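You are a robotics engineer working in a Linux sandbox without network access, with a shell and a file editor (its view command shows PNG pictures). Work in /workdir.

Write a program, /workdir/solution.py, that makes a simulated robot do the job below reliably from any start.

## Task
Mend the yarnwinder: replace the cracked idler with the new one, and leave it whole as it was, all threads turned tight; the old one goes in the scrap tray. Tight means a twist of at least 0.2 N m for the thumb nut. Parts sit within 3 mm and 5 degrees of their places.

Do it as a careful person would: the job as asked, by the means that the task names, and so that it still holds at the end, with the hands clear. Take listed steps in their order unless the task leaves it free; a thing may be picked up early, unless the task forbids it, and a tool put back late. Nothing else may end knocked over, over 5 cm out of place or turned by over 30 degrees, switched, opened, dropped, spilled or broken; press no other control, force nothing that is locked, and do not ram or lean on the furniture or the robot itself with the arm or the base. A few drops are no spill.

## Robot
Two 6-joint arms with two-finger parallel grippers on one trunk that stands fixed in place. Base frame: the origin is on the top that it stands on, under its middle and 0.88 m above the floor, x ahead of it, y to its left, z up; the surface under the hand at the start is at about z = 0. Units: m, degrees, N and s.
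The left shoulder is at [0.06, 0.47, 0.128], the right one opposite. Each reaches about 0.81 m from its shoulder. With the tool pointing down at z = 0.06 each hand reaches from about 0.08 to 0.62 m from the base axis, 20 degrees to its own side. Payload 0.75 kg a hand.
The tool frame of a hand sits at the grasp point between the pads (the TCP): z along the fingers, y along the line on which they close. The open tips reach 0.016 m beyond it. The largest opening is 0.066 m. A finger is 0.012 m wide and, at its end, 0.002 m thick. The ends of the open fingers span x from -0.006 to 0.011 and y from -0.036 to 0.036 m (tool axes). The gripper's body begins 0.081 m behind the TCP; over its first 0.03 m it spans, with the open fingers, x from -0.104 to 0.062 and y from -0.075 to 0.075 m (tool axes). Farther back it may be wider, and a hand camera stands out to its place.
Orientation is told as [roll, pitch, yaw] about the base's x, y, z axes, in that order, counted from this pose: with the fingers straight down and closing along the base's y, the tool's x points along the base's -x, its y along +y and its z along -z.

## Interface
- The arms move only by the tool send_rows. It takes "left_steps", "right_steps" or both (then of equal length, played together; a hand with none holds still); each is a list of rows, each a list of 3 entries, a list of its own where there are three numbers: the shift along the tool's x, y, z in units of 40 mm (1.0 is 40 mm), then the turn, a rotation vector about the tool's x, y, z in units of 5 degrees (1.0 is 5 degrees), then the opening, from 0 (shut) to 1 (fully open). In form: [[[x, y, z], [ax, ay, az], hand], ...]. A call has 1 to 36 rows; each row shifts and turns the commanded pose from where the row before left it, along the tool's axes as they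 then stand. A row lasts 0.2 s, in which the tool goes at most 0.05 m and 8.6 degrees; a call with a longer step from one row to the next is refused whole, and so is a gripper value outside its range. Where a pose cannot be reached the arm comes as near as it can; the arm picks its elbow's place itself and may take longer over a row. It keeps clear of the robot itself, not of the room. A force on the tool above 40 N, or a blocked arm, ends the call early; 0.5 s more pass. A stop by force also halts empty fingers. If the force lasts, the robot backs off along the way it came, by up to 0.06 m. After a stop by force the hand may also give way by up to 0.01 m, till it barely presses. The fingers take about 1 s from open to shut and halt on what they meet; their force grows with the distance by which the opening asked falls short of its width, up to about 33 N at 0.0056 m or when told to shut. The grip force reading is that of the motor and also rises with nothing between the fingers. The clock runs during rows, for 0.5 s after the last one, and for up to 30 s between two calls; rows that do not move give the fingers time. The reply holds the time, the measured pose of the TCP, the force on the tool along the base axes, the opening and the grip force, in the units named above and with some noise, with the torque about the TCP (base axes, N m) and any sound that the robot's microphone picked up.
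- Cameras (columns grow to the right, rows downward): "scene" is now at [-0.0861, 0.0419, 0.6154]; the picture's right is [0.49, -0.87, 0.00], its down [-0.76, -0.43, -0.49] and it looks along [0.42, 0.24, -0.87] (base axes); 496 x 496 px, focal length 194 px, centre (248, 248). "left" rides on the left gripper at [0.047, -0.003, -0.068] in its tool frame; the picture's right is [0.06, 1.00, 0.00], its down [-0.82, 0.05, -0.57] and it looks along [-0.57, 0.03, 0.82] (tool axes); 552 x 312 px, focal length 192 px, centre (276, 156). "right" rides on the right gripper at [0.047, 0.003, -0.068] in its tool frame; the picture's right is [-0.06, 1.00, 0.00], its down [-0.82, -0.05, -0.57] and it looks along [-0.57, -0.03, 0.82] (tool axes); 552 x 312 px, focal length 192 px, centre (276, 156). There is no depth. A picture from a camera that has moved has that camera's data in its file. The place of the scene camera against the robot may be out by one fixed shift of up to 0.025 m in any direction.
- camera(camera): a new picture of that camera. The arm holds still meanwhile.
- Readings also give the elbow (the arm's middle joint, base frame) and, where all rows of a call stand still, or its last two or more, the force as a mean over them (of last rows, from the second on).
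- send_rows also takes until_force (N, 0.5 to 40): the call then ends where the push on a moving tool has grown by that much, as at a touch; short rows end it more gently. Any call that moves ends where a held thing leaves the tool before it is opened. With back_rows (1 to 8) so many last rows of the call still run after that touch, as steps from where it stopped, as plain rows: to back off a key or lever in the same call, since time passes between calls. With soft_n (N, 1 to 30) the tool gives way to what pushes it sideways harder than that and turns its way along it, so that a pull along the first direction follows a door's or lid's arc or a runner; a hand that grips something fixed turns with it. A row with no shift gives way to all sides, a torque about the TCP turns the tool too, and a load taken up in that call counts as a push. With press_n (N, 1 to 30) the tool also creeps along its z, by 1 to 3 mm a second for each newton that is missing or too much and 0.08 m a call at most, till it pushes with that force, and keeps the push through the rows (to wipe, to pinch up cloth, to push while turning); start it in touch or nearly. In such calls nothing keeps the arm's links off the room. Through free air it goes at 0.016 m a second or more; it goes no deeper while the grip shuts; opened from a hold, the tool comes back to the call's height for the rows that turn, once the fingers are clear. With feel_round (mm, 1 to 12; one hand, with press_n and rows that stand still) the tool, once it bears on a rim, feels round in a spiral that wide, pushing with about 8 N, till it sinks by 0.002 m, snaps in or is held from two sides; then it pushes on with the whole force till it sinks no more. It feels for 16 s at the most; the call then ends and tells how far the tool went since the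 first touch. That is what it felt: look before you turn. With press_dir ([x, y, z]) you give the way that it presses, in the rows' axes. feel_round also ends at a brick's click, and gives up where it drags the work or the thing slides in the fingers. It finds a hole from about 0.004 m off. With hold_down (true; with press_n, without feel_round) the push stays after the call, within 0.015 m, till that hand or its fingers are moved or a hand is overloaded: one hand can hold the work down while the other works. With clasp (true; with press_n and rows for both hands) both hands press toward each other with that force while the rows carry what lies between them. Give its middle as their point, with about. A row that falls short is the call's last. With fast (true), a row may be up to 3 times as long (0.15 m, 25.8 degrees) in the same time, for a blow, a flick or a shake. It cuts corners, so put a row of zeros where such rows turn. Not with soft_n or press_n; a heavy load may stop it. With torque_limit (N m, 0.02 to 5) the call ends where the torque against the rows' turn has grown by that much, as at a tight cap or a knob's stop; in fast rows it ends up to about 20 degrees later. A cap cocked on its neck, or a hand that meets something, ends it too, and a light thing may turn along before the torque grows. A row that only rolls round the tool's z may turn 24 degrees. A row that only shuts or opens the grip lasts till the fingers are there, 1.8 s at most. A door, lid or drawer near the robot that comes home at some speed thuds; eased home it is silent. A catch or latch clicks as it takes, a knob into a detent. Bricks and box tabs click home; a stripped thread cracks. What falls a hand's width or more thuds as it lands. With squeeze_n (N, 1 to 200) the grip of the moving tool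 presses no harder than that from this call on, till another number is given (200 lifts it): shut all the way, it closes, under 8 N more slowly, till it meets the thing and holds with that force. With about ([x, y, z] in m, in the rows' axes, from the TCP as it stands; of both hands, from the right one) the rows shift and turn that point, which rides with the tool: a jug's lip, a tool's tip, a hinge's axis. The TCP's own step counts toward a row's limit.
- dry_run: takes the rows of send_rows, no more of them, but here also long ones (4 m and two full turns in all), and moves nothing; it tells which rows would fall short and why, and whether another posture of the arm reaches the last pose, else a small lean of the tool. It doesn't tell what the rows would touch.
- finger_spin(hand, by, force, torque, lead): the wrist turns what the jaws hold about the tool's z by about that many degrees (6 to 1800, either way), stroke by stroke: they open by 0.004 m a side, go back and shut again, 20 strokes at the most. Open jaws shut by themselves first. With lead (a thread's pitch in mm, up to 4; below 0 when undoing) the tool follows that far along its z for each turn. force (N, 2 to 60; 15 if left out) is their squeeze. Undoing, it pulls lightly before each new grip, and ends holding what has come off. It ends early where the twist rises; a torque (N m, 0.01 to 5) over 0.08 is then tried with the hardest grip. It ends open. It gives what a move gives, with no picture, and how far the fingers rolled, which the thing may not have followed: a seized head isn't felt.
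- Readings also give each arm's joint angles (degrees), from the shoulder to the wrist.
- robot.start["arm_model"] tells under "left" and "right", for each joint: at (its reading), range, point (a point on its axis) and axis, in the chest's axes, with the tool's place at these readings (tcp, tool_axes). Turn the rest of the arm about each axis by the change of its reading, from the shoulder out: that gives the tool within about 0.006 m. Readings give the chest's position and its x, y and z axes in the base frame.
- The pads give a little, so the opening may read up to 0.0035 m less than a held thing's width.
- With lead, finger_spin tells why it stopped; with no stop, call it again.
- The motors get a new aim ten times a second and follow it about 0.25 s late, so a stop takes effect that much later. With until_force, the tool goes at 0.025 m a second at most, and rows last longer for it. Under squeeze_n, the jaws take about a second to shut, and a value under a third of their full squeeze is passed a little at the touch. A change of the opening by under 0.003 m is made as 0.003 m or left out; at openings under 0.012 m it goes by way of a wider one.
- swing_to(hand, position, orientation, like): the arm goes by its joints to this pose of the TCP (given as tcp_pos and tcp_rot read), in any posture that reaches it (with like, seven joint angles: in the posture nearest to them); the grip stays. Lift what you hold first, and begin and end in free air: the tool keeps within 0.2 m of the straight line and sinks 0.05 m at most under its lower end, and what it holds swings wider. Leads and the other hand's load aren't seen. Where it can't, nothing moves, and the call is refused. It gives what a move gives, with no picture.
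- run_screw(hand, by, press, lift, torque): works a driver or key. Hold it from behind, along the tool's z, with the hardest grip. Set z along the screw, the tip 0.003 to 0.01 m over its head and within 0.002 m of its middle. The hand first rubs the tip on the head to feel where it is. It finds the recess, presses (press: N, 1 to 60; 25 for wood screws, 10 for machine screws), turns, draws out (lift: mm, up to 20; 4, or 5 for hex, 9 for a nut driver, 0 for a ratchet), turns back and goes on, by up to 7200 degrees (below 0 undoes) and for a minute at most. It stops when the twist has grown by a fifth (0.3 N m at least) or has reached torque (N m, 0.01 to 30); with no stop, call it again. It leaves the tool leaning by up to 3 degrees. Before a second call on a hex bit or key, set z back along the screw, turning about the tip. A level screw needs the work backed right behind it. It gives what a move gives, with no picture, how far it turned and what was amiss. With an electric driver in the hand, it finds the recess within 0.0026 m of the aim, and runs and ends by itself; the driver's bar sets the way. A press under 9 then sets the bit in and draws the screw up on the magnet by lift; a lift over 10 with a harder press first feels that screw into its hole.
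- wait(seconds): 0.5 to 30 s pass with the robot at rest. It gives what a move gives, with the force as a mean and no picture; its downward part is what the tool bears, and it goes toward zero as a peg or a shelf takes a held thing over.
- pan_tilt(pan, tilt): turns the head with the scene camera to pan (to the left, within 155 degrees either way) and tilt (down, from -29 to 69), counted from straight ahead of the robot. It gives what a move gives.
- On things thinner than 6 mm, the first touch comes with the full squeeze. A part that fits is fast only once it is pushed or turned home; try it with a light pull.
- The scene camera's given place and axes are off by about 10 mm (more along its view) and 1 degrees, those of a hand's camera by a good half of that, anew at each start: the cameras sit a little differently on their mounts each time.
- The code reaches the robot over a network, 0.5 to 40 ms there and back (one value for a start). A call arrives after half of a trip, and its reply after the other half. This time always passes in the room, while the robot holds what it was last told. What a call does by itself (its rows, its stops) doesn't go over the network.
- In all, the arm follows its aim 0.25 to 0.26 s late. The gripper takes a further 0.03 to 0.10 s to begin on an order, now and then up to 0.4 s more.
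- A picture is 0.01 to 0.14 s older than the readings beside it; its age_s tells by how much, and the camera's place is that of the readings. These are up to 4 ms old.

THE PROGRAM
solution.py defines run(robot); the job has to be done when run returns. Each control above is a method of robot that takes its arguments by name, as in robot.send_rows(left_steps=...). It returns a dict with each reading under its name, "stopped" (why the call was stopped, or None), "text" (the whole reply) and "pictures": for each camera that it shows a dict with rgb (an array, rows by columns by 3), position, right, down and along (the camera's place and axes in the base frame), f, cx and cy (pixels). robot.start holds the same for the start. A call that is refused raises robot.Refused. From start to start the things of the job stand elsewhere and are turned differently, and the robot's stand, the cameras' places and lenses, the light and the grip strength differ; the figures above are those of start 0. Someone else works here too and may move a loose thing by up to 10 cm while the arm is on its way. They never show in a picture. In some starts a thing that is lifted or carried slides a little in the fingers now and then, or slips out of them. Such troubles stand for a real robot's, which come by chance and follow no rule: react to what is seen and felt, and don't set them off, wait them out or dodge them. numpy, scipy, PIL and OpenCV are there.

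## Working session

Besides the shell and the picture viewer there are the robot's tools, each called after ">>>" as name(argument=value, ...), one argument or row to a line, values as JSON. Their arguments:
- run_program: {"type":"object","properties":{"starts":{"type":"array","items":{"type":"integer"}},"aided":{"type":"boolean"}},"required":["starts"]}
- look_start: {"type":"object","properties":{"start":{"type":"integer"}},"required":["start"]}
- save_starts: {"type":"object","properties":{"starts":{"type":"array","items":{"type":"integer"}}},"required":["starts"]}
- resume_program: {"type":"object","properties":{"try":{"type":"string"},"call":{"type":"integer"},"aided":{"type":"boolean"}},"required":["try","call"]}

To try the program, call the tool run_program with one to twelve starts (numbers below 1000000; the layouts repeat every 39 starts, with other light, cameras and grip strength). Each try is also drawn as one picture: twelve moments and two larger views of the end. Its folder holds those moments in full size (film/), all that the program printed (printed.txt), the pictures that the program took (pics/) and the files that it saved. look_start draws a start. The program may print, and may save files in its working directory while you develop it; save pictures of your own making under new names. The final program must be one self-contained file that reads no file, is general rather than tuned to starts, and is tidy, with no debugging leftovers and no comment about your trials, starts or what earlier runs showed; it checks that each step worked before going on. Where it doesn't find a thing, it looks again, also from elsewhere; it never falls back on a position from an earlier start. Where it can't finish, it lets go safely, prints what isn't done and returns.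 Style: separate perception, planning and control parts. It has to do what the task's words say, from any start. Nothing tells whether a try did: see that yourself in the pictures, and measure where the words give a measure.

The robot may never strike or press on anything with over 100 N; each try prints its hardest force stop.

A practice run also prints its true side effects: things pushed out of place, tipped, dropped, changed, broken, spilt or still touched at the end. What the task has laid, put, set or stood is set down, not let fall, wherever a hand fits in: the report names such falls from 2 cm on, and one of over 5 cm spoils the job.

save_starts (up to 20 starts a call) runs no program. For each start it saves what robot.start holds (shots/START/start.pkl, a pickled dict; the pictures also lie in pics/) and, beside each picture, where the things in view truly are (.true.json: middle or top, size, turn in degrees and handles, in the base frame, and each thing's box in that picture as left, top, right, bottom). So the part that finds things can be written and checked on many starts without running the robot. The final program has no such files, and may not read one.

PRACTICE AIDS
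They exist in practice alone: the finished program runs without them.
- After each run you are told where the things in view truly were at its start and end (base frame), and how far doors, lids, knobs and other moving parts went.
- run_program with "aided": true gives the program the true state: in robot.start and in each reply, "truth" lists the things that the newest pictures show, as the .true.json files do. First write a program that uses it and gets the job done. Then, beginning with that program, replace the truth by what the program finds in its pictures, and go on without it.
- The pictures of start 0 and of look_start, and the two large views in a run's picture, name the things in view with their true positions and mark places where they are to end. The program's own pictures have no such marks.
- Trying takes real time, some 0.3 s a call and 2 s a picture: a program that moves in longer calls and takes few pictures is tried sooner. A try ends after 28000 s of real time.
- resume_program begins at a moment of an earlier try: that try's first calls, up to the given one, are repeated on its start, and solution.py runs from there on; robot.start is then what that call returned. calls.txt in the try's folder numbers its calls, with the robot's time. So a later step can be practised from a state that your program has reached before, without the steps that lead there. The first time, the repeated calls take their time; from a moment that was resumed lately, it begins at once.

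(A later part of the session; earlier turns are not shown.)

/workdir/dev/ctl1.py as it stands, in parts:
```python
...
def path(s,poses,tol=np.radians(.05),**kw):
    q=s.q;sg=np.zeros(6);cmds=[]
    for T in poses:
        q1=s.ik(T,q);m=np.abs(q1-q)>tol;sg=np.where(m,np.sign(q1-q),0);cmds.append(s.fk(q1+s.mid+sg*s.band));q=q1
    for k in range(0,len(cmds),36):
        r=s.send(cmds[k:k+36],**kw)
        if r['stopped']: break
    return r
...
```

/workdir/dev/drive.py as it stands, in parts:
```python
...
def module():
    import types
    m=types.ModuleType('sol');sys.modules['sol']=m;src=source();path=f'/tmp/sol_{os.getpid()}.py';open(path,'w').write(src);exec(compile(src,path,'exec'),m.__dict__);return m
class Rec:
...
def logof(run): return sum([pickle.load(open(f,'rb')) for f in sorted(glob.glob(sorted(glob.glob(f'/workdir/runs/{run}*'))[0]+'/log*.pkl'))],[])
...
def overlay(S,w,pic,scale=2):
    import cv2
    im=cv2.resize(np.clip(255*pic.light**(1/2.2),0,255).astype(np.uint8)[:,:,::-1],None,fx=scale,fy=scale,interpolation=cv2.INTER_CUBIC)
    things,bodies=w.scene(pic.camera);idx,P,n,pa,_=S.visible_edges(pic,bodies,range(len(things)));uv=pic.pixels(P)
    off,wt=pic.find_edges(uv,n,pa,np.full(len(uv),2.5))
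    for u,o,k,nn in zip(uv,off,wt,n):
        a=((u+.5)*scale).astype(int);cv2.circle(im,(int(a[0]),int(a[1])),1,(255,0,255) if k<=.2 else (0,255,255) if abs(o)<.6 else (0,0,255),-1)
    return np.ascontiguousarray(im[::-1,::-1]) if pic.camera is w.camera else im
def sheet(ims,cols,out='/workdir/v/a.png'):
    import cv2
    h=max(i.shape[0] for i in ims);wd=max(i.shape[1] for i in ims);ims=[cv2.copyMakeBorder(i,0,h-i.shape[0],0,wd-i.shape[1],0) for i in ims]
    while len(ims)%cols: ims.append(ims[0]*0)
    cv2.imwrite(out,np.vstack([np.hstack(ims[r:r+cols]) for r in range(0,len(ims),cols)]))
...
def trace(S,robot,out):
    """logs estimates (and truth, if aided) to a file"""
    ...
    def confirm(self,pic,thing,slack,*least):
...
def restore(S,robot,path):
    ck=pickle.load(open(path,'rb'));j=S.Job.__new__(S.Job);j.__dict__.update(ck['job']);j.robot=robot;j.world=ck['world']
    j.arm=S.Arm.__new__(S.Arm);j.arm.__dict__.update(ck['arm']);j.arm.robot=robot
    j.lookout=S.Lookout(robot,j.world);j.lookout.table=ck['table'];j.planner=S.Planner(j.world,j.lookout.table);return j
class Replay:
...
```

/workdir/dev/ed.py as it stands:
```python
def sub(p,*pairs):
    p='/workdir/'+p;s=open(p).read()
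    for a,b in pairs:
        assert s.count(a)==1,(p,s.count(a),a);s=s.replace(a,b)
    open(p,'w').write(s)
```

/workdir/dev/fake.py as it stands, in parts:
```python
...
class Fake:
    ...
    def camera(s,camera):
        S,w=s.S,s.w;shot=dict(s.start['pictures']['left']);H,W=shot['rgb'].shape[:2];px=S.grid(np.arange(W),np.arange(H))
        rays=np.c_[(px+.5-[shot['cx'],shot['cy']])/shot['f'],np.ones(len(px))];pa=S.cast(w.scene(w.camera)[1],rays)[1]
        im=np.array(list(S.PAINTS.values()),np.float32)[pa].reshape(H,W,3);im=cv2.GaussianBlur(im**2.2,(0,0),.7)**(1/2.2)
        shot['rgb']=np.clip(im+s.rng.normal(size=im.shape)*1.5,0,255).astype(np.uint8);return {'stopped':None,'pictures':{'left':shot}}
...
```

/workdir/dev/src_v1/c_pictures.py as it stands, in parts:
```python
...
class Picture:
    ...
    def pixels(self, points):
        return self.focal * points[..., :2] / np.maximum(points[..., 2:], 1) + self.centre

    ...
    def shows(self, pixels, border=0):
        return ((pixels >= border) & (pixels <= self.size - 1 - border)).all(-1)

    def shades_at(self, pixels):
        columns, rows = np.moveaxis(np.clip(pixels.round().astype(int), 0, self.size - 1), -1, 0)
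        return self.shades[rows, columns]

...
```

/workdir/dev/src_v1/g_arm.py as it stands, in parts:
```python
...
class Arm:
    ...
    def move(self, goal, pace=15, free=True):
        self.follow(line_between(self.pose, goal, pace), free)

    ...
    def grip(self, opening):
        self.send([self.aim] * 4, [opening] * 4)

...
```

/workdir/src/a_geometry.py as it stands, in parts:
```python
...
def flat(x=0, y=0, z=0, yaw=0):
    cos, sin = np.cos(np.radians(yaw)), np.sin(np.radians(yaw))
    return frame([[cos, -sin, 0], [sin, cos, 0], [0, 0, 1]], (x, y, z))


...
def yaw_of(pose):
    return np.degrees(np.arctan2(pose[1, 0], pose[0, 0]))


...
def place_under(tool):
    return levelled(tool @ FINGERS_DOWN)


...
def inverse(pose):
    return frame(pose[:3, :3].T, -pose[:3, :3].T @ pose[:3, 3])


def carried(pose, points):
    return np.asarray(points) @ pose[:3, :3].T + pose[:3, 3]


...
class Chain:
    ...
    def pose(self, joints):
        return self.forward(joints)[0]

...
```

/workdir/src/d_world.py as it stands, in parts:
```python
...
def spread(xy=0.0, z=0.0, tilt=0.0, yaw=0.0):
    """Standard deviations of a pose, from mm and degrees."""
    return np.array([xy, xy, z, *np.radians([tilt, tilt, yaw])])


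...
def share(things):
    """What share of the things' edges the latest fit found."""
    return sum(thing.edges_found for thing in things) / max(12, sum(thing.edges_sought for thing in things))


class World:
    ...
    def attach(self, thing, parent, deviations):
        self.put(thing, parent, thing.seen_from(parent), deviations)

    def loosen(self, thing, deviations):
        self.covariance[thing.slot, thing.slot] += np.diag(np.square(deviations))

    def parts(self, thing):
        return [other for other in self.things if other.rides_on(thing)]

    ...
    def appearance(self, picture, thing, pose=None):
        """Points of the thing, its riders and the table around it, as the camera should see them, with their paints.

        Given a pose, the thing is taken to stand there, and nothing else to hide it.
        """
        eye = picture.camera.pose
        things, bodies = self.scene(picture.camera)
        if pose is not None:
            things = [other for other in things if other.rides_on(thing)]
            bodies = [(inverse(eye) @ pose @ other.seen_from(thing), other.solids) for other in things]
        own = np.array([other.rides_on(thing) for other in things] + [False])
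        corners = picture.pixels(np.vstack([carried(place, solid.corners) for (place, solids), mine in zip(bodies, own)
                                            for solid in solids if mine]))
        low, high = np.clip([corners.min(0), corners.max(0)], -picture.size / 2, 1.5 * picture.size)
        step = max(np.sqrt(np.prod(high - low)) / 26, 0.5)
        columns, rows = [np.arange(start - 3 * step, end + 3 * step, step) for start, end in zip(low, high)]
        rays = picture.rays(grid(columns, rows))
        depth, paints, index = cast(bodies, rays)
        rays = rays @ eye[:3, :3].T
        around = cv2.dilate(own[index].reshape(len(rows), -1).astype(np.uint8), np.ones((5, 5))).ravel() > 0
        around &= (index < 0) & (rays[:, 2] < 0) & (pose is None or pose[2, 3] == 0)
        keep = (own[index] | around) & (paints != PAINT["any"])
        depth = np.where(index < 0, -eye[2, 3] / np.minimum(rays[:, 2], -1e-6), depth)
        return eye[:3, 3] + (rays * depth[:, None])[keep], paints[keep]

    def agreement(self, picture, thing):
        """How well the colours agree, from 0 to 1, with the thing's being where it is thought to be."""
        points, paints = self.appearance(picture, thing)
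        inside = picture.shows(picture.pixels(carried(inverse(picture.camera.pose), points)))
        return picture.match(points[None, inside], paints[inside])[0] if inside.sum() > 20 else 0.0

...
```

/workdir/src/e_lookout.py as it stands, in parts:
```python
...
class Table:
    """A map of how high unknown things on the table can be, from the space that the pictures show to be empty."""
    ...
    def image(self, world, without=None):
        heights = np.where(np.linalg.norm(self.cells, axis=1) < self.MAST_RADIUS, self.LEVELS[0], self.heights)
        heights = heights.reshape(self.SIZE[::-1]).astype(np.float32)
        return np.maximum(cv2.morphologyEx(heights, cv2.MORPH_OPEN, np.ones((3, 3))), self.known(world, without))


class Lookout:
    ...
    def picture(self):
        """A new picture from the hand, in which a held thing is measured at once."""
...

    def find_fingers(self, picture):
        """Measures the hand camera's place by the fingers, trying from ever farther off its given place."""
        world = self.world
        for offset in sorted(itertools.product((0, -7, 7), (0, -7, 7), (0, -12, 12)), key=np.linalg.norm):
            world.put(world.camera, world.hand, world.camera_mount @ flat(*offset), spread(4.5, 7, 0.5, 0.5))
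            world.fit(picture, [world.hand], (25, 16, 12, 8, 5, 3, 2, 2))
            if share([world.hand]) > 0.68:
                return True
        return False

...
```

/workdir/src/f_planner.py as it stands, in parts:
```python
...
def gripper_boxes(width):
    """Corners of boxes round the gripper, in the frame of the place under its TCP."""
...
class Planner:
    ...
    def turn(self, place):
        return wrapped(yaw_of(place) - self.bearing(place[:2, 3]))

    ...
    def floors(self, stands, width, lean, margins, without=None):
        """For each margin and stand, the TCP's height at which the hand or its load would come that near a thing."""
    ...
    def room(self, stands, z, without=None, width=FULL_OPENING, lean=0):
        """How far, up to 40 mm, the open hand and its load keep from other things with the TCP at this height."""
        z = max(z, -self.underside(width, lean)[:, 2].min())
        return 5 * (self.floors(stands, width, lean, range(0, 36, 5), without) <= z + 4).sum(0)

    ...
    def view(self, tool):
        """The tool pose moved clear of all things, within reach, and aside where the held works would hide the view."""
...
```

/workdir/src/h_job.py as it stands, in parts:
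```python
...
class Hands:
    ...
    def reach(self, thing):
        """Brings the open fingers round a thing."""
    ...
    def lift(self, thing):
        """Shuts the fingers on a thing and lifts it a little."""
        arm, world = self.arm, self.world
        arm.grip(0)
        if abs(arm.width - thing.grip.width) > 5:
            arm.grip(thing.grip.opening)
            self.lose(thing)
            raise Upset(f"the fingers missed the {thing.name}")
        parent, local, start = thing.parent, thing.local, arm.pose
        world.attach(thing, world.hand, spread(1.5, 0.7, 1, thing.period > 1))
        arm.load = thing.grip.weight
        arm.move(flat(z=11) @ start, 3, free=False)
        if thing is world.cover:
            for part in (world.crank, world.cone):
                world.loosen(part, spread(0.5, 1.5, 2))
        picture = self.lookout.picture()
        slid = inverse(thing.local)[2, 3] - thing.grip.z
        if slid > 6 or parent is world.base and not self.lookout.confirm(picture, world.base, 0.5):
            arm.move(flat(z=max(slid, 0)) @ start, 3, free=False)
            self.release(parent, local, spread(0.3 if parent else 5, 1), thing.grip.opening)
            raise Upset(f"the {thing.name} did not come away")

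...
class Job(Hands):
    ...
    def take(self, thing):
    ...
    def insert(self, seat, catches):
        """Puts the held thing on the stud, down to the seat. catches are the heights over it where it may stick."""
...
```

```bash
cd /workdir; cat dev/drive.py; cat dev/wrapper.py; cat t17.py; ls runs/044_start175 | head -30
```

```text
"""dev harness: builds sol.py from src/, records calls, replays logs"""
import sys,glob,pickle,os,numpy as np
np.set_printoptions(precision=2,suppress=True,linewidth=200)
def source(): return ''.join(open(f).read() for f in sorted(glob.glob('/workdir/src/*.py')))
def module():
    import types
    m=types.ModuleType('sol');sys.modules['sol']=m;src=source();path=f'/tmp/sol_{os.getpid()}.py';open(path,'w').write(src);exec(compile(src,path,'exec'),m.__dict__);return m
class Rec:
    def __init__(s,robot): s.r=robot; s.start=robot.start; s.Refused=robot.Refused; s.log=[('start',{},robot.start)]
    def __getattr__(s,n):
        f=getattr(s.r,n)
        def g(**kw):
            r=f(**kw); s.log.append((n,kw,r)); return r
        return g
    def save(s):
        for k in range(0,len(s.log),120): pickle.dump(s.log[k:k+120],open('log.pkl' if k==0 else f'log_{k:04d}.pkl','wb'))
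def wrap(main):
    def run(robot):
        robot=Rec(robot)
        try: main(robot)
        finally: robot.save()
    return run
def logof(run): return sum([pickle.load(open(f,'rb')) for f in sorted(glob.glob(sorted(glob.glob(f'/workdir/runs/{run}*'))[0]+'/log*.pkl'))],[])
def truth(r): return {t['name']:t for t in r.get('truth') or [] if 'centre' in t}
def overlay(S,w,pic,scale=2):
    import cv2
    im=cv2.resize(np.clip(255*pic.light**(1/2.2),0,255).astype(np.uint8)[:,:,::-1],None,fx=scale,fy=scale,interpolation=cv2.INTER_CUBIC)
    things,bodies=w.scene(pic.camera);idx,P,n,pa,_=S.visible_edges(pic,bodies,range(len(things)));uv=pic.pixels(P)
    off,wt=pic.find_edges(uv,n,pa,np.full(len(uv),2.5))
    for u,o,k,nn in zip(uv,off,wt,n):
        a=((u+.5)*scale).astype(int);cv2.circle(im,(int(a[0]),int(a[1])),1,(255,0,255) if k<=.2 else (0,255,255) if abs(o)<.6 else (0,0,255),-1)
    return np.ascontiguousarray(im[::-1,::-1]) if pic.camera is w.camera else im
def sheet(ims,cols,out='/workdir/v/a.png'):
    import cv2
    h=max(i.shape[0] for i in ims);wd=max(i.shape[1] for i in ims);ims=[cv2.copyMakeBorder(i,0,h-i.shape[0],0,wd-i.shape[1],0) for i in ims]
    while len(ims)%cols: ims.append(ims[0]*0)
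    cv2.imwrite(out,np.vstack([np.hstack(ims[r:r+cols]) for r in range(0,len(ims),cols)]))
def assemble(S,w,W):
    w.put(w.base,None,W,S.spread(30,0.1,0.05,10));w.put(w.cover,w.base,np.eye(4),S.spread(.3,.1,.1,.3))
    w.put(w.crank,w.cover,S.flat(S.DRIVE_X),S.spread(.4,.2,.5,2));w.put(w.cone,w.cover,S.flat(S.SPINDLE_X),S.spread(.4,.2,.5))
    w.put(w.nut,w.base,S.flat(z=55),S.spread(.1,.2));w.put(w.old,w.base,S.flat(z=27),S.spread(.1))
def tpose(S,t,dx=0): return S.flat(*np.array(t['centre'][:2])*1000,0,t['yaw'])@S.flat(dx)

# ---- tracing of the job, checkpoints, replay
import time,io,copy
def tsum(robot):
    t={}
    for n,a,r in robot.log[-3:]: t.update(truth(r))
    return ' '.join(f"{k.split()[0][:3]}{k.split()[-1][:3]}{(1000*np.array(x['centre'])).round().astype(int).tolist()}y{x['yaw']:.0f}t{x['tilt']}".replace(', ',',') for k,x in t.items() if k in('yarnwinder base','new idler','wheel cover','thumb nut','winder crank','winding cone','cracked idler','scrap tray'))
def fumble(S,robot,P,rng,chance):
    """practice only: opens the fingers in mid-carry, to exercise the recovery"""
    send=S.Arm.send;st=dict(held=None,left=None,done=set(),step=None)
    ps=S.Job.persist
    def persist(self,step): st['step']=step.__name__;return ps(self,step)
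    S.Job.persist=persist
    def h(self,aims,openings=None):
        t=self.world.held
        if t is not st['held']:
            st['held']=t;st['left']=None
            if t and st['step'] not in st['done'] and rng.random()<chance.get(st['step'],0):
                st['left']=int(rng.integers(3,8) if t.name=='cover' else rng.integers(3,10) if rng.random()<.55 else rng.integers(10,28))
            if t: st['done'].add(st['step'])
        if st['left'] is None or openings: return send(self,aims,openings)
        if len(aims)<=st['left']: st['left']-=len(aims);return send(self,aims)
        n=st['left'];st['left']=None;aims=list(aims[:n+2]);o=min(1,(t.grip.width+12)/66)
        send(self,aims+[aims[-1]]*2,[0]*n+[o]*(len(aims)-n+2));where=t.pose[:3,3].round(),t.seen_from(self.world.base)[:3,3].round()
        try: send(self,[aims[-1]]*5,[0]*5)
        finally: P('FUMBLE',t.name,*where,tsum(robot))
    S.Arm.send=h
def trace(S,robot,out):
    """logs estimates (and truth, if aided) to a file"""
    f=open(out,'w',buffering=1);T0=time.time()
    def P(*a): print(f'[{len(robot.log)-1}]',*a,file=f)
    def hook(cls,name,after):
        g=getattr(cls,name)
        def h(self,*a,**k):
            r=g(self,*a,**k);after(self,r,*a,**k);return r
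        setattr(cls,name,h)
    v=lambda T:np.r_[T[:3,3],S.yaw_of(T),S.tilt_of(T)].round(1)
    cf=S.Lookout.confirm
    def confirm(self,pic,thing,slack,*least):
        w=self.world;b=thing.seen_from(w.hand);ag=[];A=w.agreement
        w.agreement=lambda *a:(ag.append(A(*a)),ag[-1])[1]
        try: r=cf(self,pic,thing,slack,*least)
        finally: del w.agreement
        d=S.step_between(b,thing.seen_from(w.hand));tcp=S.inverse(thing.pose)@w.hand.pose@S.FINGERS_DOWN
        P('  look',thing.name,'OK' if r else 'NO',' '.join(f'{t.name[:3]}{t.edges_found}/{t.edges_sought}' for t in w.parts(thing)+[w.hand]),'ag',np.round(ag,2),'d',(d*[1,1,1,57,57,57]).round(1)[[0,1,2,5]],'tcp',v(tcp),
          *([f'nut {w.nut.local[2,3]:.2f}'] if w.nut.parent is thing else []),*([f'crank {S.yaw_of(w.crank.local):.1f}'] if w.crank.rides_on(thing) else []))
        if S.KEEP is not None: S.KEEP.append((len(robot.log)-1,overlay(S,w,pic,1.4)))
        return r
    S.Lookout.confirm=confirm;S.KEEP=None
    def ml(self,r,pic):
        w=self.world;t=w.held;P('  load',t.name,' '.join(f'{t.name[:3]}{t.edges_found}/{t.edges_sought}' for t in w.parts(t)),v(S.FINGERS_DOWN@t.local),'w',round(w.width,1))
    hook(S.Lookout,'measure_load',ml)
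    def fo(self,r,poses,free=True):
        if not free:
            w=self.world;P('  push miss',self.miss(poses[-1])[:3].round(1),'held z',round(w.held.pose[2,3],1) if w.held else '')
    hook(S.Arm,'follow',fo)
    hook(S.Arm,'settle',lambda self,r,goal,within=.7:P('  settle',(self.miss(goal)*[1,1,1,57,57,57]).round(1),'droop',np.degrees(self.droop).round(1)))
    hook(S.Arm,'roll',lambda self,r,c,angles,o=None:len(angles) in (3,8) and P('  roll',angles[-1],'twist',self.twist,'lag',np.degrees(self.lag[5]).round(2),'w',round(self.width,1)))
    hook(S.Planner,'route',lambda self,r,goal:P('  route to',v(goal@S.FINGERS_DOWN),'z',*[round(p[2,3]) for p in sum(r,[])[::6]],'rows',*map(len,r)))
    ps=S.Job.persist
    def persist(self,step):
        P('STEP',step.__name__,'clock',robot.log[-1][2].get('clock'),'real',round(time.time()-T0),tsum(robot))
        ck=dict(world=self.world,table=self.lookout.table,arm={k:x for k,x in self.arm.__dict__.items() if k not in('robot',)},job={k:x for k,x in self.__dict__.items() if k not in('robot','world','arm','lookout','planner')})
        pickle.dump(ck,open(f'ck_{step.__name__}_{len(robot.log)-1}.pkl','wb'))
        return ps(self,step)
    S.Job.persist=persist
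    S.print=lambda *a:(P('PRINT',*a,tsum(robot)),print(f'[{len(robot.log)-1}]',*a))
    return P
def restore(S,robot,path):
    ck=pickle.load(open(path,'rb'));j=S.Job.__new__(S.Job);j.__dict__.update(ck['job']);j.robot=robot;j.world=ck['world']
    j.arm=S.Arm.__new__(S.Arm);j.arm.__dict__.update(ck['arm']);j.arm.robot=robot
    j.lookout=S.Lookout(robot,j.world);j.lookout.table=ck['table'];j.planner=S.Planner(j.world,j.lookout.table);return j
class Replay:
    class End(BaseException): pass
    class Refused(Exception): pass
    def __init__(s,log): s.all=log;s.start=log[0][2];s.k=0
    def __getattr__(s,n):
        def g(**kw):
            s.k+=1
            if s.k>=len(s.all) or s.all[s.k][0]!=n: raise s.End(f'replay ends at {s.k} ({n})')
            return s.all[s.k][2]
        return g
import sys; sys.path.insert(0,'/workdir/dev')
from drive import *
S=module()
@wrap
def run(robot):
    open('src.py','w').write(source());trace(S,robot,'trace.txt');S.run(robot)
import sys; sys.path.insert(0,'dev')
from drive import *
S=module();L=logof(sys.argv[1]);R=Replay(L)
import glob
ck=glob.glob(f'runs/{sys.argv[1]}/ck_remove_nut_*')[0];R.k=int(ck.split('_')[-1][:-4]);j=restore(S,R,ck)
j.reach(j.world.nut);j.undo_nut();w=j.world
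j.arm.grip(0);w.attach(w.nut,w.hand,S.spread(1.5,.7,1));j.arm.load=.5;j.arm.move(S.flat(z=11)@j.arm.pose,3,free=False)
pic=j.lookout.picture();print(R.k,w.nut.seen_from(w.base)[:3,3],S.tilt_of(w.nut.seen_from(w.base)))
sv=w.save();print(j.lookout.confirm(pic,w.base,.5),S.share(w.parts(w.base)),w.nut.seen_from(w.base)[:3,3]);w.restore(sv)
w.loosen(w.base,S.spread(3,4,3));print(j.lookout.confirm(pic,w.base,.5),S.share(w.parts(w.base)),w.nut.seen_from(w.base)[:3,3],w.base.pose[2,3],S.tilt_of(w.base.pose))
calls.txt
ck_make_new_idler_handy_20.pkl
ck_park_works_139.pkl
ck_remove_nut_20.pkl
ck_survey_0.pkl
film
film.png
log.pkl
log_0120.pkl
log_0240.pkl
pics
printed.txt
solution.py
src.py
trace.txt
```

```bash
cd /workdir; sed -n '/STEP park_works/,$p' runs/044_start175/trace.txt | cut -c1-260 | head -90
```

```text
[139] STEP park_works clock None real 1310 yarbas[211,79,59]y-69t0 newidl[211,285,8]y-68t0 whecov[205,94,51]y-69t0 thunut[330,140,7]y-152t0 wincra[179,162,87]y-69t1 wincon[224,45,99]y-69t0 scrtra[369,307,14]y-84t0
[139]   route to [197.5  98.6 161.5 -68.6   0. ] z 56 126 162 162 rows 10 10
[142]   look base OK bas107/114 cov83/87 cra9/9 con40/53 old0/0 han120/133 ag [0.85] d [-0.3  0.2 -0.1  0.1] tcp [-11.1   0.3 161.2  -0.1   0.1] crank 0.0
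[143]   route to [197.7  98.8  86.5 -68.5   0. ] z 151 87 rows 7
[145]   look base OK bas130/161 cov115/122 cra11/11 con24/40 old0/0 han132/133 ag [0.77] d [-0.4 -0.7 -0.5  0. ] tcp [-12.9   0.2  89.6  -0.    0.1] crank 0.1
[146]   settle [ 0.6 -0.1 -0.7  0.   0.1 -0. ] droop [-0.  -1.1 -0.1  0.1 -0.2 -0.1]
[148]   look base OK bas134/168 cov119/136 cra12/12 con8/19 old0/0 han124/124 ag [0.76] d [ 0.2 -0.2 -0.3 -0. ] tcp [-14.    0.1  62.3   0.1   0.1] crank 0.1
[149]   settle [ 0.2 -0.2 -0.6 -0.   0.  -0. ] droop [-0.  -1.  -0.2  0.1 -0.2 -0.1]
[152]   push miss [-0.7 -0.  -0. ] held z 11.0
[153]   load cover cov91/112 cra12/12 con18/27 [ 13.    0.1 -61.9   0.2   0. ] w 53.3
[153]   look base NO bas22/22 old0/0 han124/124 ag [0.] d [0. 0. 0. 0.] tcp [-12.3  -0.2  73.3  -0.1   0.2]
[154]   push miss [-0.7 -0.1 -6.6] held z 7.4
[156] PRINT Beginning anew, because the cover did not come away. yarbas[211,79,59]y-69t0 newidl[211,285,8]y-68t0 whecov[205,94,51]y-69t0 thunut[330,140,7]y-152t0 wincra[179,161,87]y-69t1 wincon[224,45,99]y-69t0 scrtra[369,307,14]y-84t0
[157]   push miss [1.  0.1 1.5] held z 
[157]   route to [196.8  99.2 161.5 -68.5   0. ] z 108 rows 6
[159]   look base OK bas101/115 cov87/90 cra10/10 con39/52 old0/0 han117/133 ag [0.82] d [0.  0.5 0.3 0.1] tcp [-12.5   0.1 160.3  -0.6   0.3] crank 0.1
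[160]   route to [196.9  99.5  87.6 -68.4   0. ] z 151 88 rows 7
[162]   look base OK bas140/160 cov114/122 cra12/12 con24/41 old0/0 han132/133 ag [0.79] d [ 0.2 -0.4 -0.4 -0. ] tcp [-13.6  -0.6  89.7  -0.4   0.1] crank 0.1
[164]   settle [ 0.  -0.5 -0.  -0.   0.   0. ] droop [-0.  -1.  -0.1  0.1 -0.3 -0.1]
[166]   look base OK bas132/168 cov118/135 cra13/13 con8/23 old0/0 han119/119 ag [0.76] d [-0.1 -0.2  0.3 -0. ] tcp [-14.1  -0.   61.5  -0.1   0.1] crank 0.1
[167]   settle [-0.1  0.4 -0.4 -0.  -0.1 -0.1] droop [-0.  -0.9 -0.2  0.1 -0.3 -0.1]
[170]   push miss [-1.   0.2  0.8] held z 10.3
[171]   load cover cov104/131 cra10/11 con19/28 [ 11.4  -0.2 -61.7  -0.1   0.3] w 53.3
[171]   look base NO bas60/71 old0/0 han119/119 ag [0.] d [0. 0. 0. 0.] tcp [-11.    0.3  72.3  -0.    0. ]
[172]   push miss [-1.7 -0.1 -7.6] held z 8.3
[174] PRINT Beginning anew, because the cover did not come away. yarbas[211,79,59]y-69t0 newidl[211,285,8]y-68t0 whecov[205,94,51]y-69t0 thunut[330,140,7]y-152t0 wincra[179,162,87]y-69t1 wincon[224,46,99]y-69t0 scrtra[369,307,14]y-84t0
[175]   push miss [-1.2  0.1  0.8] held z 
[175]   route to [195.9  99.6 161.6 -68.4   0. ] z 110 rows 6
[177]   look base OK bas109/114 cov83/85 cra3/9 con37/53 old0/0 han118/133 ag [0.84] d [-0.8  0.9  0.3  0. ] tcp [-10.2  -1.6 160.9  -0.3   0.5] crank 0.1
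[178]   route to [196.4 101.1  87.6 -68.3   0. ] z 151 88 rows 7
[180]   look base OK bas126/158 cov112/123 cra12/12 con18/40 old0/0 han132/133 ag [0.79] d [-0.5 -0.6 -0.6 -0. ] tcp [-12.9  -0.1  90.3  -0.1   0.2] crank 0.1
[181]   settle [ 0.5  0.4 -0.1  0.2  0.1  0. ] droop [-0.  -1.  -0.1  0.1 -0.4 -0.1]
[183]   look base OK bas137/168 cov120/138 cra12/12 con12/23 old0/0 han124/124 ag [0.75] d [ 0.3 -0.1  0.4 -0.1] tcp [-13.4  -0.1  61.7   0.    0.3] crank 0.1
[184]   settle [ 0.2  0.3  0.2 -0.1  0.   0. ] droop [-0.  -0.9 -0.1  0.1 -0.4 -0.1]
[187]   push miss [-0.9 -0.1 -0.7] held z 11.8
[188]   load cover cov94/113 cra12/12 con18/25 [ 12.7  -0.  -61.4   0.2   0.3] w 53.3
[188]   look base NO bas3/11 old0/0 han124/124 ag [] d [0. 0. 0. 0.] tcp [-11.5   0.1  73.1  -0.2   0.2]
[189]   push miss [-1.6 -0.1 -7.6] held z 7.8
[191] PRINT Beginning anew, because the cover did not come away. yarbas[211,79,59]y-69t0 newidl[211,285,8]y-68t0 whecov[205,94,51]y-69t0 thunut[330,140,7]y-152t0 wincra[179,162,87]y-70t1 wincon[224,45,99]y-68t0 scrtra[369,307,14]y-84t0
[192]   push miss [0.  0.  0.9] held z 
[192]   route to [195.7 101.  161.6 -68.4   0. ] z 109 rows 6
[194]   look base OK bas102/114 cov88/89 cra10/10 con38/51 old0/0 han119/133 ag [0.84] d [ 0.   0.4  0.4 -0.2] tcp [-12.3  -0.2 160.7  -0.1   0.3] crank 0.1
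[195]   route to [195.9 101.8  87.3 -68.6   0. ] z 151 87 rows 7
[197]   look base OK bas121/161 cov120/127 cra11/12 con19/42 old0/0 han132/133 ag [0.81] d [ 0.3 -0.2 -0.7 -0. ] tcp [-14.    0.4  89.   -0.    0.2] crank 0.1
[198]   settle [1.2 0.3 0.1 0.1 0.2 0.2] droop [-0.  -0.9 -0.1  0.1 -0.4 -0.1]
[200]   look base OK bas129/167 cov122/138 cra12/12 con7/23 old0/0 han125/127 ag [0.75] d [ 0.2 -0.2  0.5  0. ] tcp [-13.5   0.4  61.5  -0.5   0.3] crank 0.1
[201]   settle [-0.1  0.7  0.3  0.1 -0.1  0.3] droop [-0.  -0.9 -0.1  0.1 -0.4 -0. ]
[204]   push miss [-1.6  0.2  0.4] held z 10.5
[205]   load cover cov99/122 cra11/11 con19/27 [ 11.3   0.1 -61.1   0.2   0.3] w 53.3
[205]   look base NO bas38/43 old0/0 han125/127 ag [0.] d [0. 0. 0. 0.] tcp [-10.5   0.7  71.8  -0.6   0.2]
[206]   push miss [-2.   0.1 -7.6] held z 7.8
[208] PRINT Beginning anew, because the cover did not come away. yarbas[211,79,59]y-69t0 newidl[211,285,8]y-68t0 whecov[205,95,51]y-69t0 thunut[330,140,7]y-152t0 wincra[179,163,87]y-70t2 wincon[224,46,99]y-68t0 scrtra[369,307,14]y-84t0
[209]   push miss [0.8 0.4 1.1] held z 
[209]   route to [195.5 101.3 161.4 -68.6   0. ] z 108 rows 6
[211]   look base OK bas94/115 cov90/92 cra3/9 con42/55 old0/0 han116/133 ag [0.84] d [ 0.4  0.6  0.4 -0.3] tcp [-10.8   0.2 159.4  -0.1   0.2] crank 0.1
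[212]   route to [196.6 102.   87.1 -68.9   0. ] z 150 87 rows 7
[214]   look base OK bas97/158 cov114/123 cra9/9 con18/43 old0/0 han132/133 ag [0.79] d [-1.  -0.7 -0.9 -0.1] tcp [-10.7   0.5  89.1  -0.1   0.1] crank 0.1
[215]   settle [ 0.2  0.1 -1.  -0.   0.1 -0.1] droop [-0.  -1.1  0.1  0.1 -0.5 -0. ]
[217]   look base OK bas112/169 cov127/143 cra13/13 con10/22 old0/0 han132/132 ag [0.75] d [ 0.7 -0.1  0.3  0.1] tcp [-14.1   0.5  62.3  -0.1   0.2] crank 0.1
[218]   settle [-0.2  0.5  0.3  0.  -0.1  0.1] droop [-0.  -1.   0.1  0.1 -0.5 -0. ]
[221]   push miss [-0.8  0.4 -1. ] held z 12.2
[222]   load cover cov100/121 cra11/11 con15/25 [ 12.   -0.  -61.5   0.    0.3] w 53.3
[222]   look base NO bas27/36 old0/0 han132/132 ag [0.] d [0. 0. 0. 0.] tcp [-11.4   1.2  73.4  -0.3   0.5]
[223]   push miss [-0.6 -0.2 -5.6] held z 5.7
[225] PRINT Beginning anew, because the cover did not come away. yarbas[211,79,59]y-69t0 newidl[211,285,8]y-68t0 whecov[206,94,51]y-69t0 thunut[330,140,7]y-152t0 wincra[179,162,87]y-70t1 wincon[224,45,99]y-68t0 scrtra[369,307,14]y-84t0
[226]   push miss [0.1 0.2 0.7] held z 
[226]   route to [195.9 102.4 161.6 -68.9   0. ] z 107 rows 6
[228]   look base OK bas93/116 cov87/92 cra10/10 con40/55 old0/0 han120/133 ag [0.83] d [0.2 0.9 0.1 0. ] tcp [-12.7  -0.2 159.5  -0.2   0.3] crank 0.1
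[229]   route to [197.3 102.8  87.3 -68.8   0. ] z 150 87 rows 7
[231]   look base OK bas101/163 cov117/126 cra13/13 con21/42 old0/0 han132/133 ag [0.82] d [ 0.3 -0.9 -0.5 -0.1] tcp [-14.9   0.2  88.8  -0.2   0.3] crank 0.1
[232]   settle [ 0.5 -0.  -1.  -0.1 -0.   0. ] droop [-0.  -0.9 -0.   0.1 -0.5  0. ]
[234]   look base OK bas105/166 cov121/139 cra12/12 con11/23 old0/0 han129/130 ag [0.76] d [ 0.2 -0.2  0.5 -0.1] tcp [-14.    0.4  63.   -0.2   0.1] crank 0.1
[236]   settle [-0.1  0.2  0.9 -0.  -0.   0. ] droop [-0.  -0.8 -0.1  0.1 -0.5  0. ]
[239]   push miss [-0.7 -0.2 -0.5] held z 11.6
[240]   load cover cov97/120 cra12/12 con15/23 [ 12.6   0.  -60.8   0.    0.1] w 53.3
[240]   look base NO bas29/36 old0/0 han129/130 ag [0.] d [0. 0. 0. 0.] tcp [-12.    0.6  72.3  -0.2   0.1]
[241]   push miss [-1.8 -0.4 -8. ] held z 8.1
[243] PRINT Beginning anew, because the cover did not come away. yarbas[211,79,59]y-69t0 newidl[211,285,8]y-68t0 whecov[205,95,51]y-69t0 thunut[330,140,7]y-152t0 wincra[179,162,87]y-71t1 wincon[224,45,99]y-68t0 scrtra[369,307,14]y-84t0
[243] PRINT Stopped, because it went wrong again and again. Not done: park works, remove old idler, fit new idler, refit works, set crank, refit nut, scrap old idler, set crank yarbas[211,79,59]y-69t0 newidl[211,285,8]y-68t0 whecov[205,95,51]y-69t0 thunut[330,
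[244]   push miss [-1.2  0.2  1.9] held z 
```

```bash
cd /workdir; cat > /tmp/e1.py <<'EOF'
import sys; sys.path.insert(0,'dev')
from ed import sub
sub('src/d_world.py',
("""        low, high = np.clip([corners.min(0), corners.max(0)], -picture.size / 2, 1.5 * picture.size)
""","""        margin = picture.size / 2 * (pose is not None)
        low, high = np.clip([corners.min(0), corners.max(0)], -margin, picture.size + margin)
"""))
EOF
python3 /tmp/e1.py
cat > t21.py <<'EOF'
# agreement/edges at the lift of the works, by replay of a run's own pictures
import sys; sys.path.insert(0,'dev')
from drive import *
import glob
S=module()
for run in sys.argv[1:]:
    L=logof(run);R=Replay(L)
    ck=glob.glob(f'runs/{run}/ck_park_works_*')[0];R.k=int(ck.split('_')[-1][:-4]);j=restore(S,R,ck)
    P=trace(S,R,'/dev/stdout') if 0 else None
    w=j.world
    try:
        j.reach(w.cover)
        j.arm.grip(0);w.attach(w.cover,w.hand,S.spread(1.5,.7,1,1));j.arm.load=4.4;j.arm.move(S.flat(z=11)@j.arm.pose,3,free=False)
        for part in (w.crank,w.cone): w.loosen(part,S.spread(.5,1.5,2))
        pic=j.lookout.picture()
        r=j.lookout.confirm(pic,w.base,.5)
        pts,paints=w.appearance(pic,w.base);px=pic.pixels(S.carried(S.inverse(w.camera.pose),pts));ins=pic.shows(px)
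        print(run,R.k,r,w.base.edges_found,w.base.edges_sought,'ag',round(w.agreement(pic,w.base),2),'n',ins.sum(),'nan',np.isnan(pic.shades_at(px[ins])[:,0]).sum(), 'cam',(S.inverse(w.camera_mount)@w.camera.local)[:3,3].round(1))
        sheet([overlay(S,w,pic)],1)
    except BaseException as e: print(run,'ERR',repr(e))
EOF
OMP_NUM_THREADS=1 python3 t21.py 044_start70 044_start72 044_start64 044_start176 044_start111 044_start175
```

```text
044_start70 156 True 117 122 ag 0.7 n 105 nan 17 cam [ 5.7 10.5  7.1]
044_start72 195 True 61 61 ag 0.73 n 61 nan 9 cam [-4.5 -7.9  4.4]
044_start64 150 True 72 82 ag 0.62 n 49 nan 8 cam [ 0.1 -8.7  7.9]
044_start176 165 True 53 55 ag 0.82 n 61 nan 7 cam [-8.7  4.4  7.6]
044_start111 182 True 115 125 ag 0.67 n 109 nan 16 cam [-0.8 -1.5 -1.1]
044_start175 153 True 22 22 ag 0.51 n 35 nan 5 cam [ 0.7 -1.6 22.9]
```

View /workdir/v/a.png

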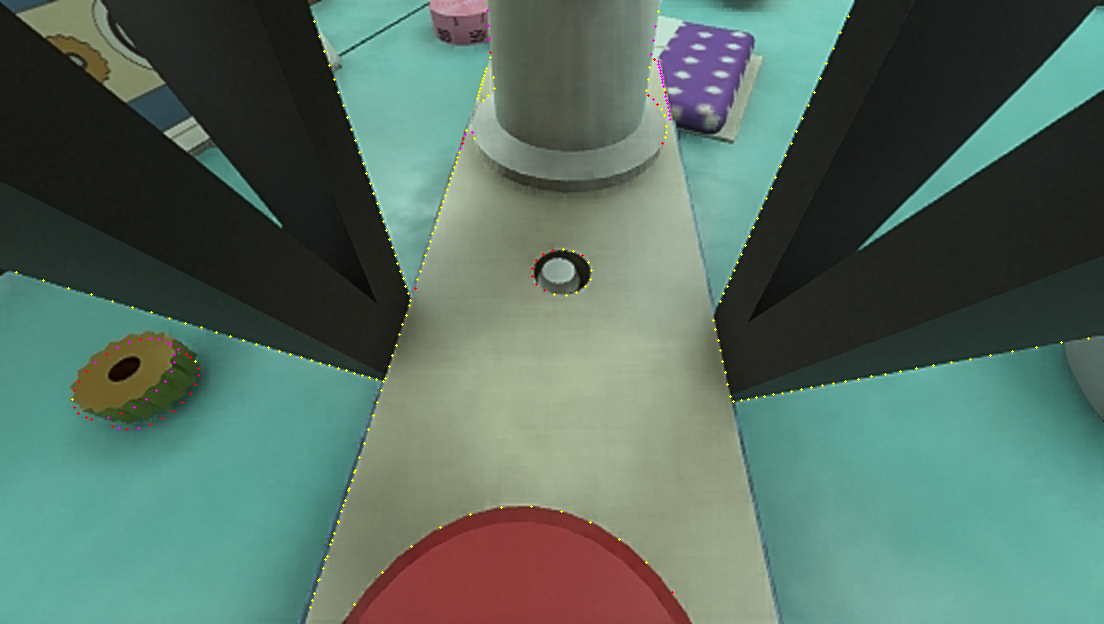

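```bash
cd /workdir; cat > /tmp/e1.py <<'EOF'
import sys; sys.path.insert(0,'dev')
from ed import sub
sub('src/e_lookout.py',
("""    def find_fingers(self, picture):
""","""    def winder_stayed(self, picture):
        \"\"\"Whether the winder has stayed put, as far as the lifted thing leaves enough of it in view.\"\"\"
        base = self.world.base
        return self.confirm(picture, base, 0.5) or share(self.world.parts(base)) > 0.55 or base.edges_sought < 40

    def find_fingers(self, picture):
"""))
sub('src/h_job.py',("not self.lookout.confirm(picture, world.base, 0.5):","not self.lookout.winder_stayed(picture):"))
EOF
python3 /tmp/e1.py; cat t12.py; cat t11.py; sed -n '/STEP park_works/,/STEP remove_old/p' runs/044_start111/trace.txt | cut -c1-230; python3 t12.py 044_start111 180 196 "leaflet" 2>&1 | head -30
```

```text
import sys; sys.path.insert(0,'dev')
from drive import *
# t12 RUN from to name : readings and truth
L=logof(sys.argv[1])
for k in range(int(sys.argv[2]),int(sys.argv[3])+1):
    n,a,r=L[k];t=truth(r)
    print(k,n,len(a.get('left_steps',[])),(1000*np.array(r['left_tcp_pos'])).round(1) if 'left_tcp_pos' in r else '',r.get('left_width'),r.get('left_grasp_force'),r.get('left_ft_force'),*[(x[:9],(1000*np.array(t[x]['centre'])).round(1).tolist(),t[x]['yaw']) for x in sys.argv[4:] if x in t])
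import sys; sys.path.insert(0,'dev')
from drive import *
import cv2
# t11 RUN call call ... : raw pictures
L=logof(sys.argv[1]);ims=[]
for k in map(int,sys.argv[2:]):
    im=np.ascontiguousarray(L[k][2]['pictures']['left']['rgb'][::-1,::-1,::-1]);cv2.putText(im,str(k),(5,20),0,.6,(0,255,255),2);ims.append(im)
sheet(ims,2 if len(ims)<7 else 3)
[167] STEP park_works clock None real 1446 yarbas[227,139,59]y-111t0 newidl[113,274,8]y-107t0 whecov[233,154,51]y-111t0 thunut[98,154,7]y133t0 wincra[259,222,87]y-111t1 wincon[214,105,99]y-111t0 scrtra[304,362,14]y-175t0
[167]   route to [ 238.1  163.9  161.5 -110.7    0.1] z 57 126 172 172 172 172 rows 11 21
[170]   look base OK bas108/111 cov84/85 cra17/17 con32/47 old0/0 han154/166 ag [0.84] d [-0.4 -0.   0.1 -0. ] tcp [-11.7  -1.1 160.9   0.1   0.3] crank -0.3
[171]   route to [ 238.1  164.    86.5 -110.7    0.1] z 149 86 rows 7
[173]   look base OK bas134/147 cov117/120 cra23/23 con28/45 old0/0 han157/161 ag [0.81] d [ 0.2  0.2 -0.2  0. ] tcp [-13.8  -0.6  85.8   0.2   0.6] crank -0.3
[174]   settle [ 0.3  0.2  0.7  0.4  0.2 -0.1] droop [-0.1 -1.  -0.3 -0.   0.1  0.1]
[176]   look base OK bas142/150 cov125/131 cra25/25 con20/32 old0/0 han163/165 ag [0.75] d [ 0.1  0.1 -0.   0. ] tcp [-13.9  -0.9  61.3   0.1   0.4] crank -0.3
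[178]   settle [ 0.2 -0.1  0.6  0.1  0.  -0. ] droop [-0.1 -1.  -0.3 -0.   0.   0.1]
[181]   push miss [-0.9  1.4 -0.3] held z 11.2
[182]   load cover cov127/140 cra25/25 con27/35 [ 13.1   0.1 -60.7   0.    0.1] w 53.1
[182]   look base OK bas115/125 old0/0 han163/165 ag [0.69] d [ 0.1  0.  -0.2  0.1] tcp [-12.2   1.1  72.1  -0.1   0.4]
[182]   route to [295.5 284.1 228.8 -15.7   0.1] z 83 146 146 146 146 229 229 rows 7 32
[185]   load cover cov92/140 cra25/25 con15/34 [ 13.1   0.1 -60.7   0.    0.2] w 53.1
[185]   look tray OK tra16/16 han163/165 ag [0.54] d [-0.3 -2.2 -0.  -0.1] tcp [-15.3 -82.  230.8 -20.7   0.4]
[185]   route to [296.1 284.6 228.8 -15.8   0.2] z 229 rows 1
[187]   load cover cov85/139 cra25/25 con14/33 [ 13.1   0.1 -60.7   0.    0.2] w 53.1
[187]   look tray OK tra14/15 han163/165 ag [0.51] d [ 0.1 -0.  -0.  -0.2] tcp [-14.1 -80.7 230.3 -20.1   0.2]
[187]   route to [306.1 374.9  97.2 -16.    0.2] z 229 269 223 155 rows 9 15
[191]   settle [ 0.1 -0.3  0.6 -0.   0.2 -0.3] droop [-0.2 -0.6 -0.1  0.   0.1 -0.1]
[192]   push miss [-0.7 -0.5 -2.5] held z -2.0
[195]   push miss [-1.1 -0.7  0. ] held z 
[196]   look cover OK cov88/118 cra22/22 con14/44 han157/167 ag [0.73] d [ 0.6 -1.3 -0.3  0.4] tcp [-11.4  -0.9  85.4  -0.    0.6] crank -0.3
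[196] STEP remove_old_idler clock None real 1710 yarbas[227,139,59]y-111t0 newidl[113,274,8]y-107t0 whecov[313,368,49]y-16t1 thunut[98,154,7]y133t0 wincra[245,388,88]y-17t0 wincon[369,354,99]y-17t6 craidl[231,149,35]y-111t0 scrtra
180 send_rows 4 [233.3 161.1  61. ] 0.0531 33.1 [-1.8, 2.8, -0.1]
181 send_rows 4 [234.2 159.7  72.3] 0.0531 32.6 [-0.5, 1.4, -15.8]
182 camera 0  None None None
183 send_rows 7 [234.7 157.  149.3] 0.0531 32.8 [1.1, -3.2, -13.3]
184 send_rows 32 [290.6 277.  231. ] 0.0531 32.6 [11.3, -9.5, 2.8]
185 camera 0  None None None
186 send_rows 1 [291.5 278.4 230.5] 0.0531 32.5 [-7.1, 4.5, -8.6]
187 camera 0  None None None
188 send_rows 9 [302.4 365.5 270.3] 0.0531 32.4 [12.3, -6.2, 2.9]
189 send_rows 15 [305.5 367.9  98.2] 0.0531 33.1 [1.3, 0.9, 3.7]
190 send_rows 1 [305.4 368.   89.4] 0.0531 32.5 [1.2, -0.2, 5.0]
191 send_rows 1 [304.5 368.5  88.8] 0.0531 32.6 [10.7, -2.9, -7.5]
192 send_rows 17 [305.4 368.5  58.9] 0.0531 32.3 [-1.9, -0.1, 14.5]
193 send_rows 1 [305.4 368.4  58.9] 0.0531 33.1 [0.5, 1.5, 3.1]
194 send_rows 4 [305.4 368.4  58.9] 0.0659 0.0 [-2.7, 0.3, 0.3]
195 send_rows 4 [306.1 367.1  83.9] 0.0659 0.1 [1.6, -0.5, -10.2]
196 camera 0  None None None
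```

```bash
cd /workdir; cat > t22.py <<'EOF'
import sys; sys.path.insert(0,'dev')
from drive import *
import glob,cv2
S=module();run=sys.argv[1]
L=logof(run);R=Replay(L)
ck=glob.glob(f'runs/{run}/ck_park_works_*')[0];R.k=int(ck.split('_')[-1][:-4]);j=restore(S,R,ck);w=j.world
j.take(w.cover);P=j.planner
options = [S.flat(yaw=half) @ S.flat(-36, -23.5 * side, -1.5, 20.5 * side) @ S.flat(-S.DRIVE_X) for half in (0, 180) for side in (-1, 1)]
im=cv2.applyColorMap(np.clip(j.lookout.table.image(w),0,255).astype(np.uint8),cv2.COLORMAP_JET);im=cv2.resize(im,None,fx=5,fy=5,interpolation=cv2.INTER_NEAREST)
for o in options:
    tool=w.tray.pose@o@S.inverse(w.cover.local);st=np.array([[*tool[:2,3],S.yaw_of(S.place_under(tool))]])
    print(st.round(),round(P.turn(w.tray.pose@o)),'z',tool[2,3].round(),'room',P.room(st,tool[2,3],w.tray),'floors',P.floors(st,66,0,range(0,36,5),w.tray).ravel())
    if abs(P.turn(w.tray.pose@o))<125:
      for b in S.gripper_boxes(53)[:4]:
        c=S.carried(S.place_under(tool),b)[:,:2]-S.Table.ORIGIN
        cv2.polylines(im,[cv2.convexHull(c.astype(np.int32))],True,(255,255,255))
for t in L[0][2]['truth']: print({k:(np.round(np.array(v)*1000) if k in('centre','size') else v) for k,v in t.items() if k in('name','centre','size','yaw')})
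im=np.ascontiguousarray(im[::-1])
sc=cv2.resize(np.ascontiguousarray(L[0][2]['pictures']['scene']['rgb'][:,:,::-1]),None,fx=2,fy=2)
sheet([im,sc],2)
EOF
OMP_NUM_THREADS=1 python3 t22.py 044_start111
```

```text
[[306. 377. -16.]] 5 z 59.0 room [0] floors [254.99 254.99 254.99 254.99 274.95 274.95 274.95 292.77]
[[308. 360.  25.]] 47 z 59.0 room [0] floors [214.99 254.99 254.99 254.99 254.99 254.99 274.95 274.95]
[[300. 359. 164.]] -170 z 59.0 room [5] floors [ 59.99 214.99 254.99 254.99 254.99 254.99 254.99 254.99]
[[ 299.  376. -155.]] -131 z 59.0 room [0] floors [174.99 174.99 214.99 214.99 214.99 254.99 254.99 254.99]
{'name': 'yarnwinder base', 'centre': array([227., 139.,  59.]), 'size': array([240.,  96., 117.]), 'yaw': -111.0}
{'name': 'new idler', 'centre': array([152., 367.,   8.]), 'size': array([54., 54., 16.]), 'yaw': -80.0}
{'name': 'wheel cover', 'centre': array([233., 154.,  51.]), 'size': array([192.,  54.,   9.]), 'yaw': -111.0}
{'name': 'thumb nut', 'centre': array([231., 149.,  62.]), 'size': array([28., 28., 14.]), 'yaw': -111.0}
{'name': 'winder crank', 'centre': array([259., 222.,  87.]), 'size': array([67., 22., 60.]), 'yaw': -111.0}
{'name': 'winding cone', 'centre': array([214., 105.,  99.]), 'size': array([48., 46., 84.]), 'yaw': -111.0}
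{'name': 'scrap tray', 'size': array([92., 67.]), 'yaw': -175.0}
{'name': 'bag sealer plug', 'centre': array([ 343., -520.,   85.]), 'size': array([36., 40., 43.]), 'yaw': -90.0}
{'name': 'scrap tray', 'centre': array([304., 362.,  14.]), 'size': array([100.,  75.,  28.]), 'yaw': -175.0}
{'name': 'yarnwinder leaflet', 'centre': array([480., 195., 133.]), 'size': array([420., 193., 265.]), 'yaw': -90.0}
{'name': 'kitchen scale tare button', 'centre': array([ 164., -375.,   19.])}
{'name': 'kitchen scale', 'centre': array([ 250., -320.,    9.]), 'size': array([170., 220.,  18.]), 'yaw': -90.0}
{'name': 'weaving frame base', 'centre': array([ 494., -385.,   53.]), 'size': array([320., 130., 106.]), 'yaw': -94.0}
{'name': 'bag sealer cord', 'centre': array([ 206., -654.,    7.])}
{'name': 'stapler arm', 'centre': array([200., 549.,  41.])}
{'name': 'paste pot', 'centre': array([460., 450.,  15.]), 'size': array([62., 62., 29.]), 'yaw': -90.0}
```

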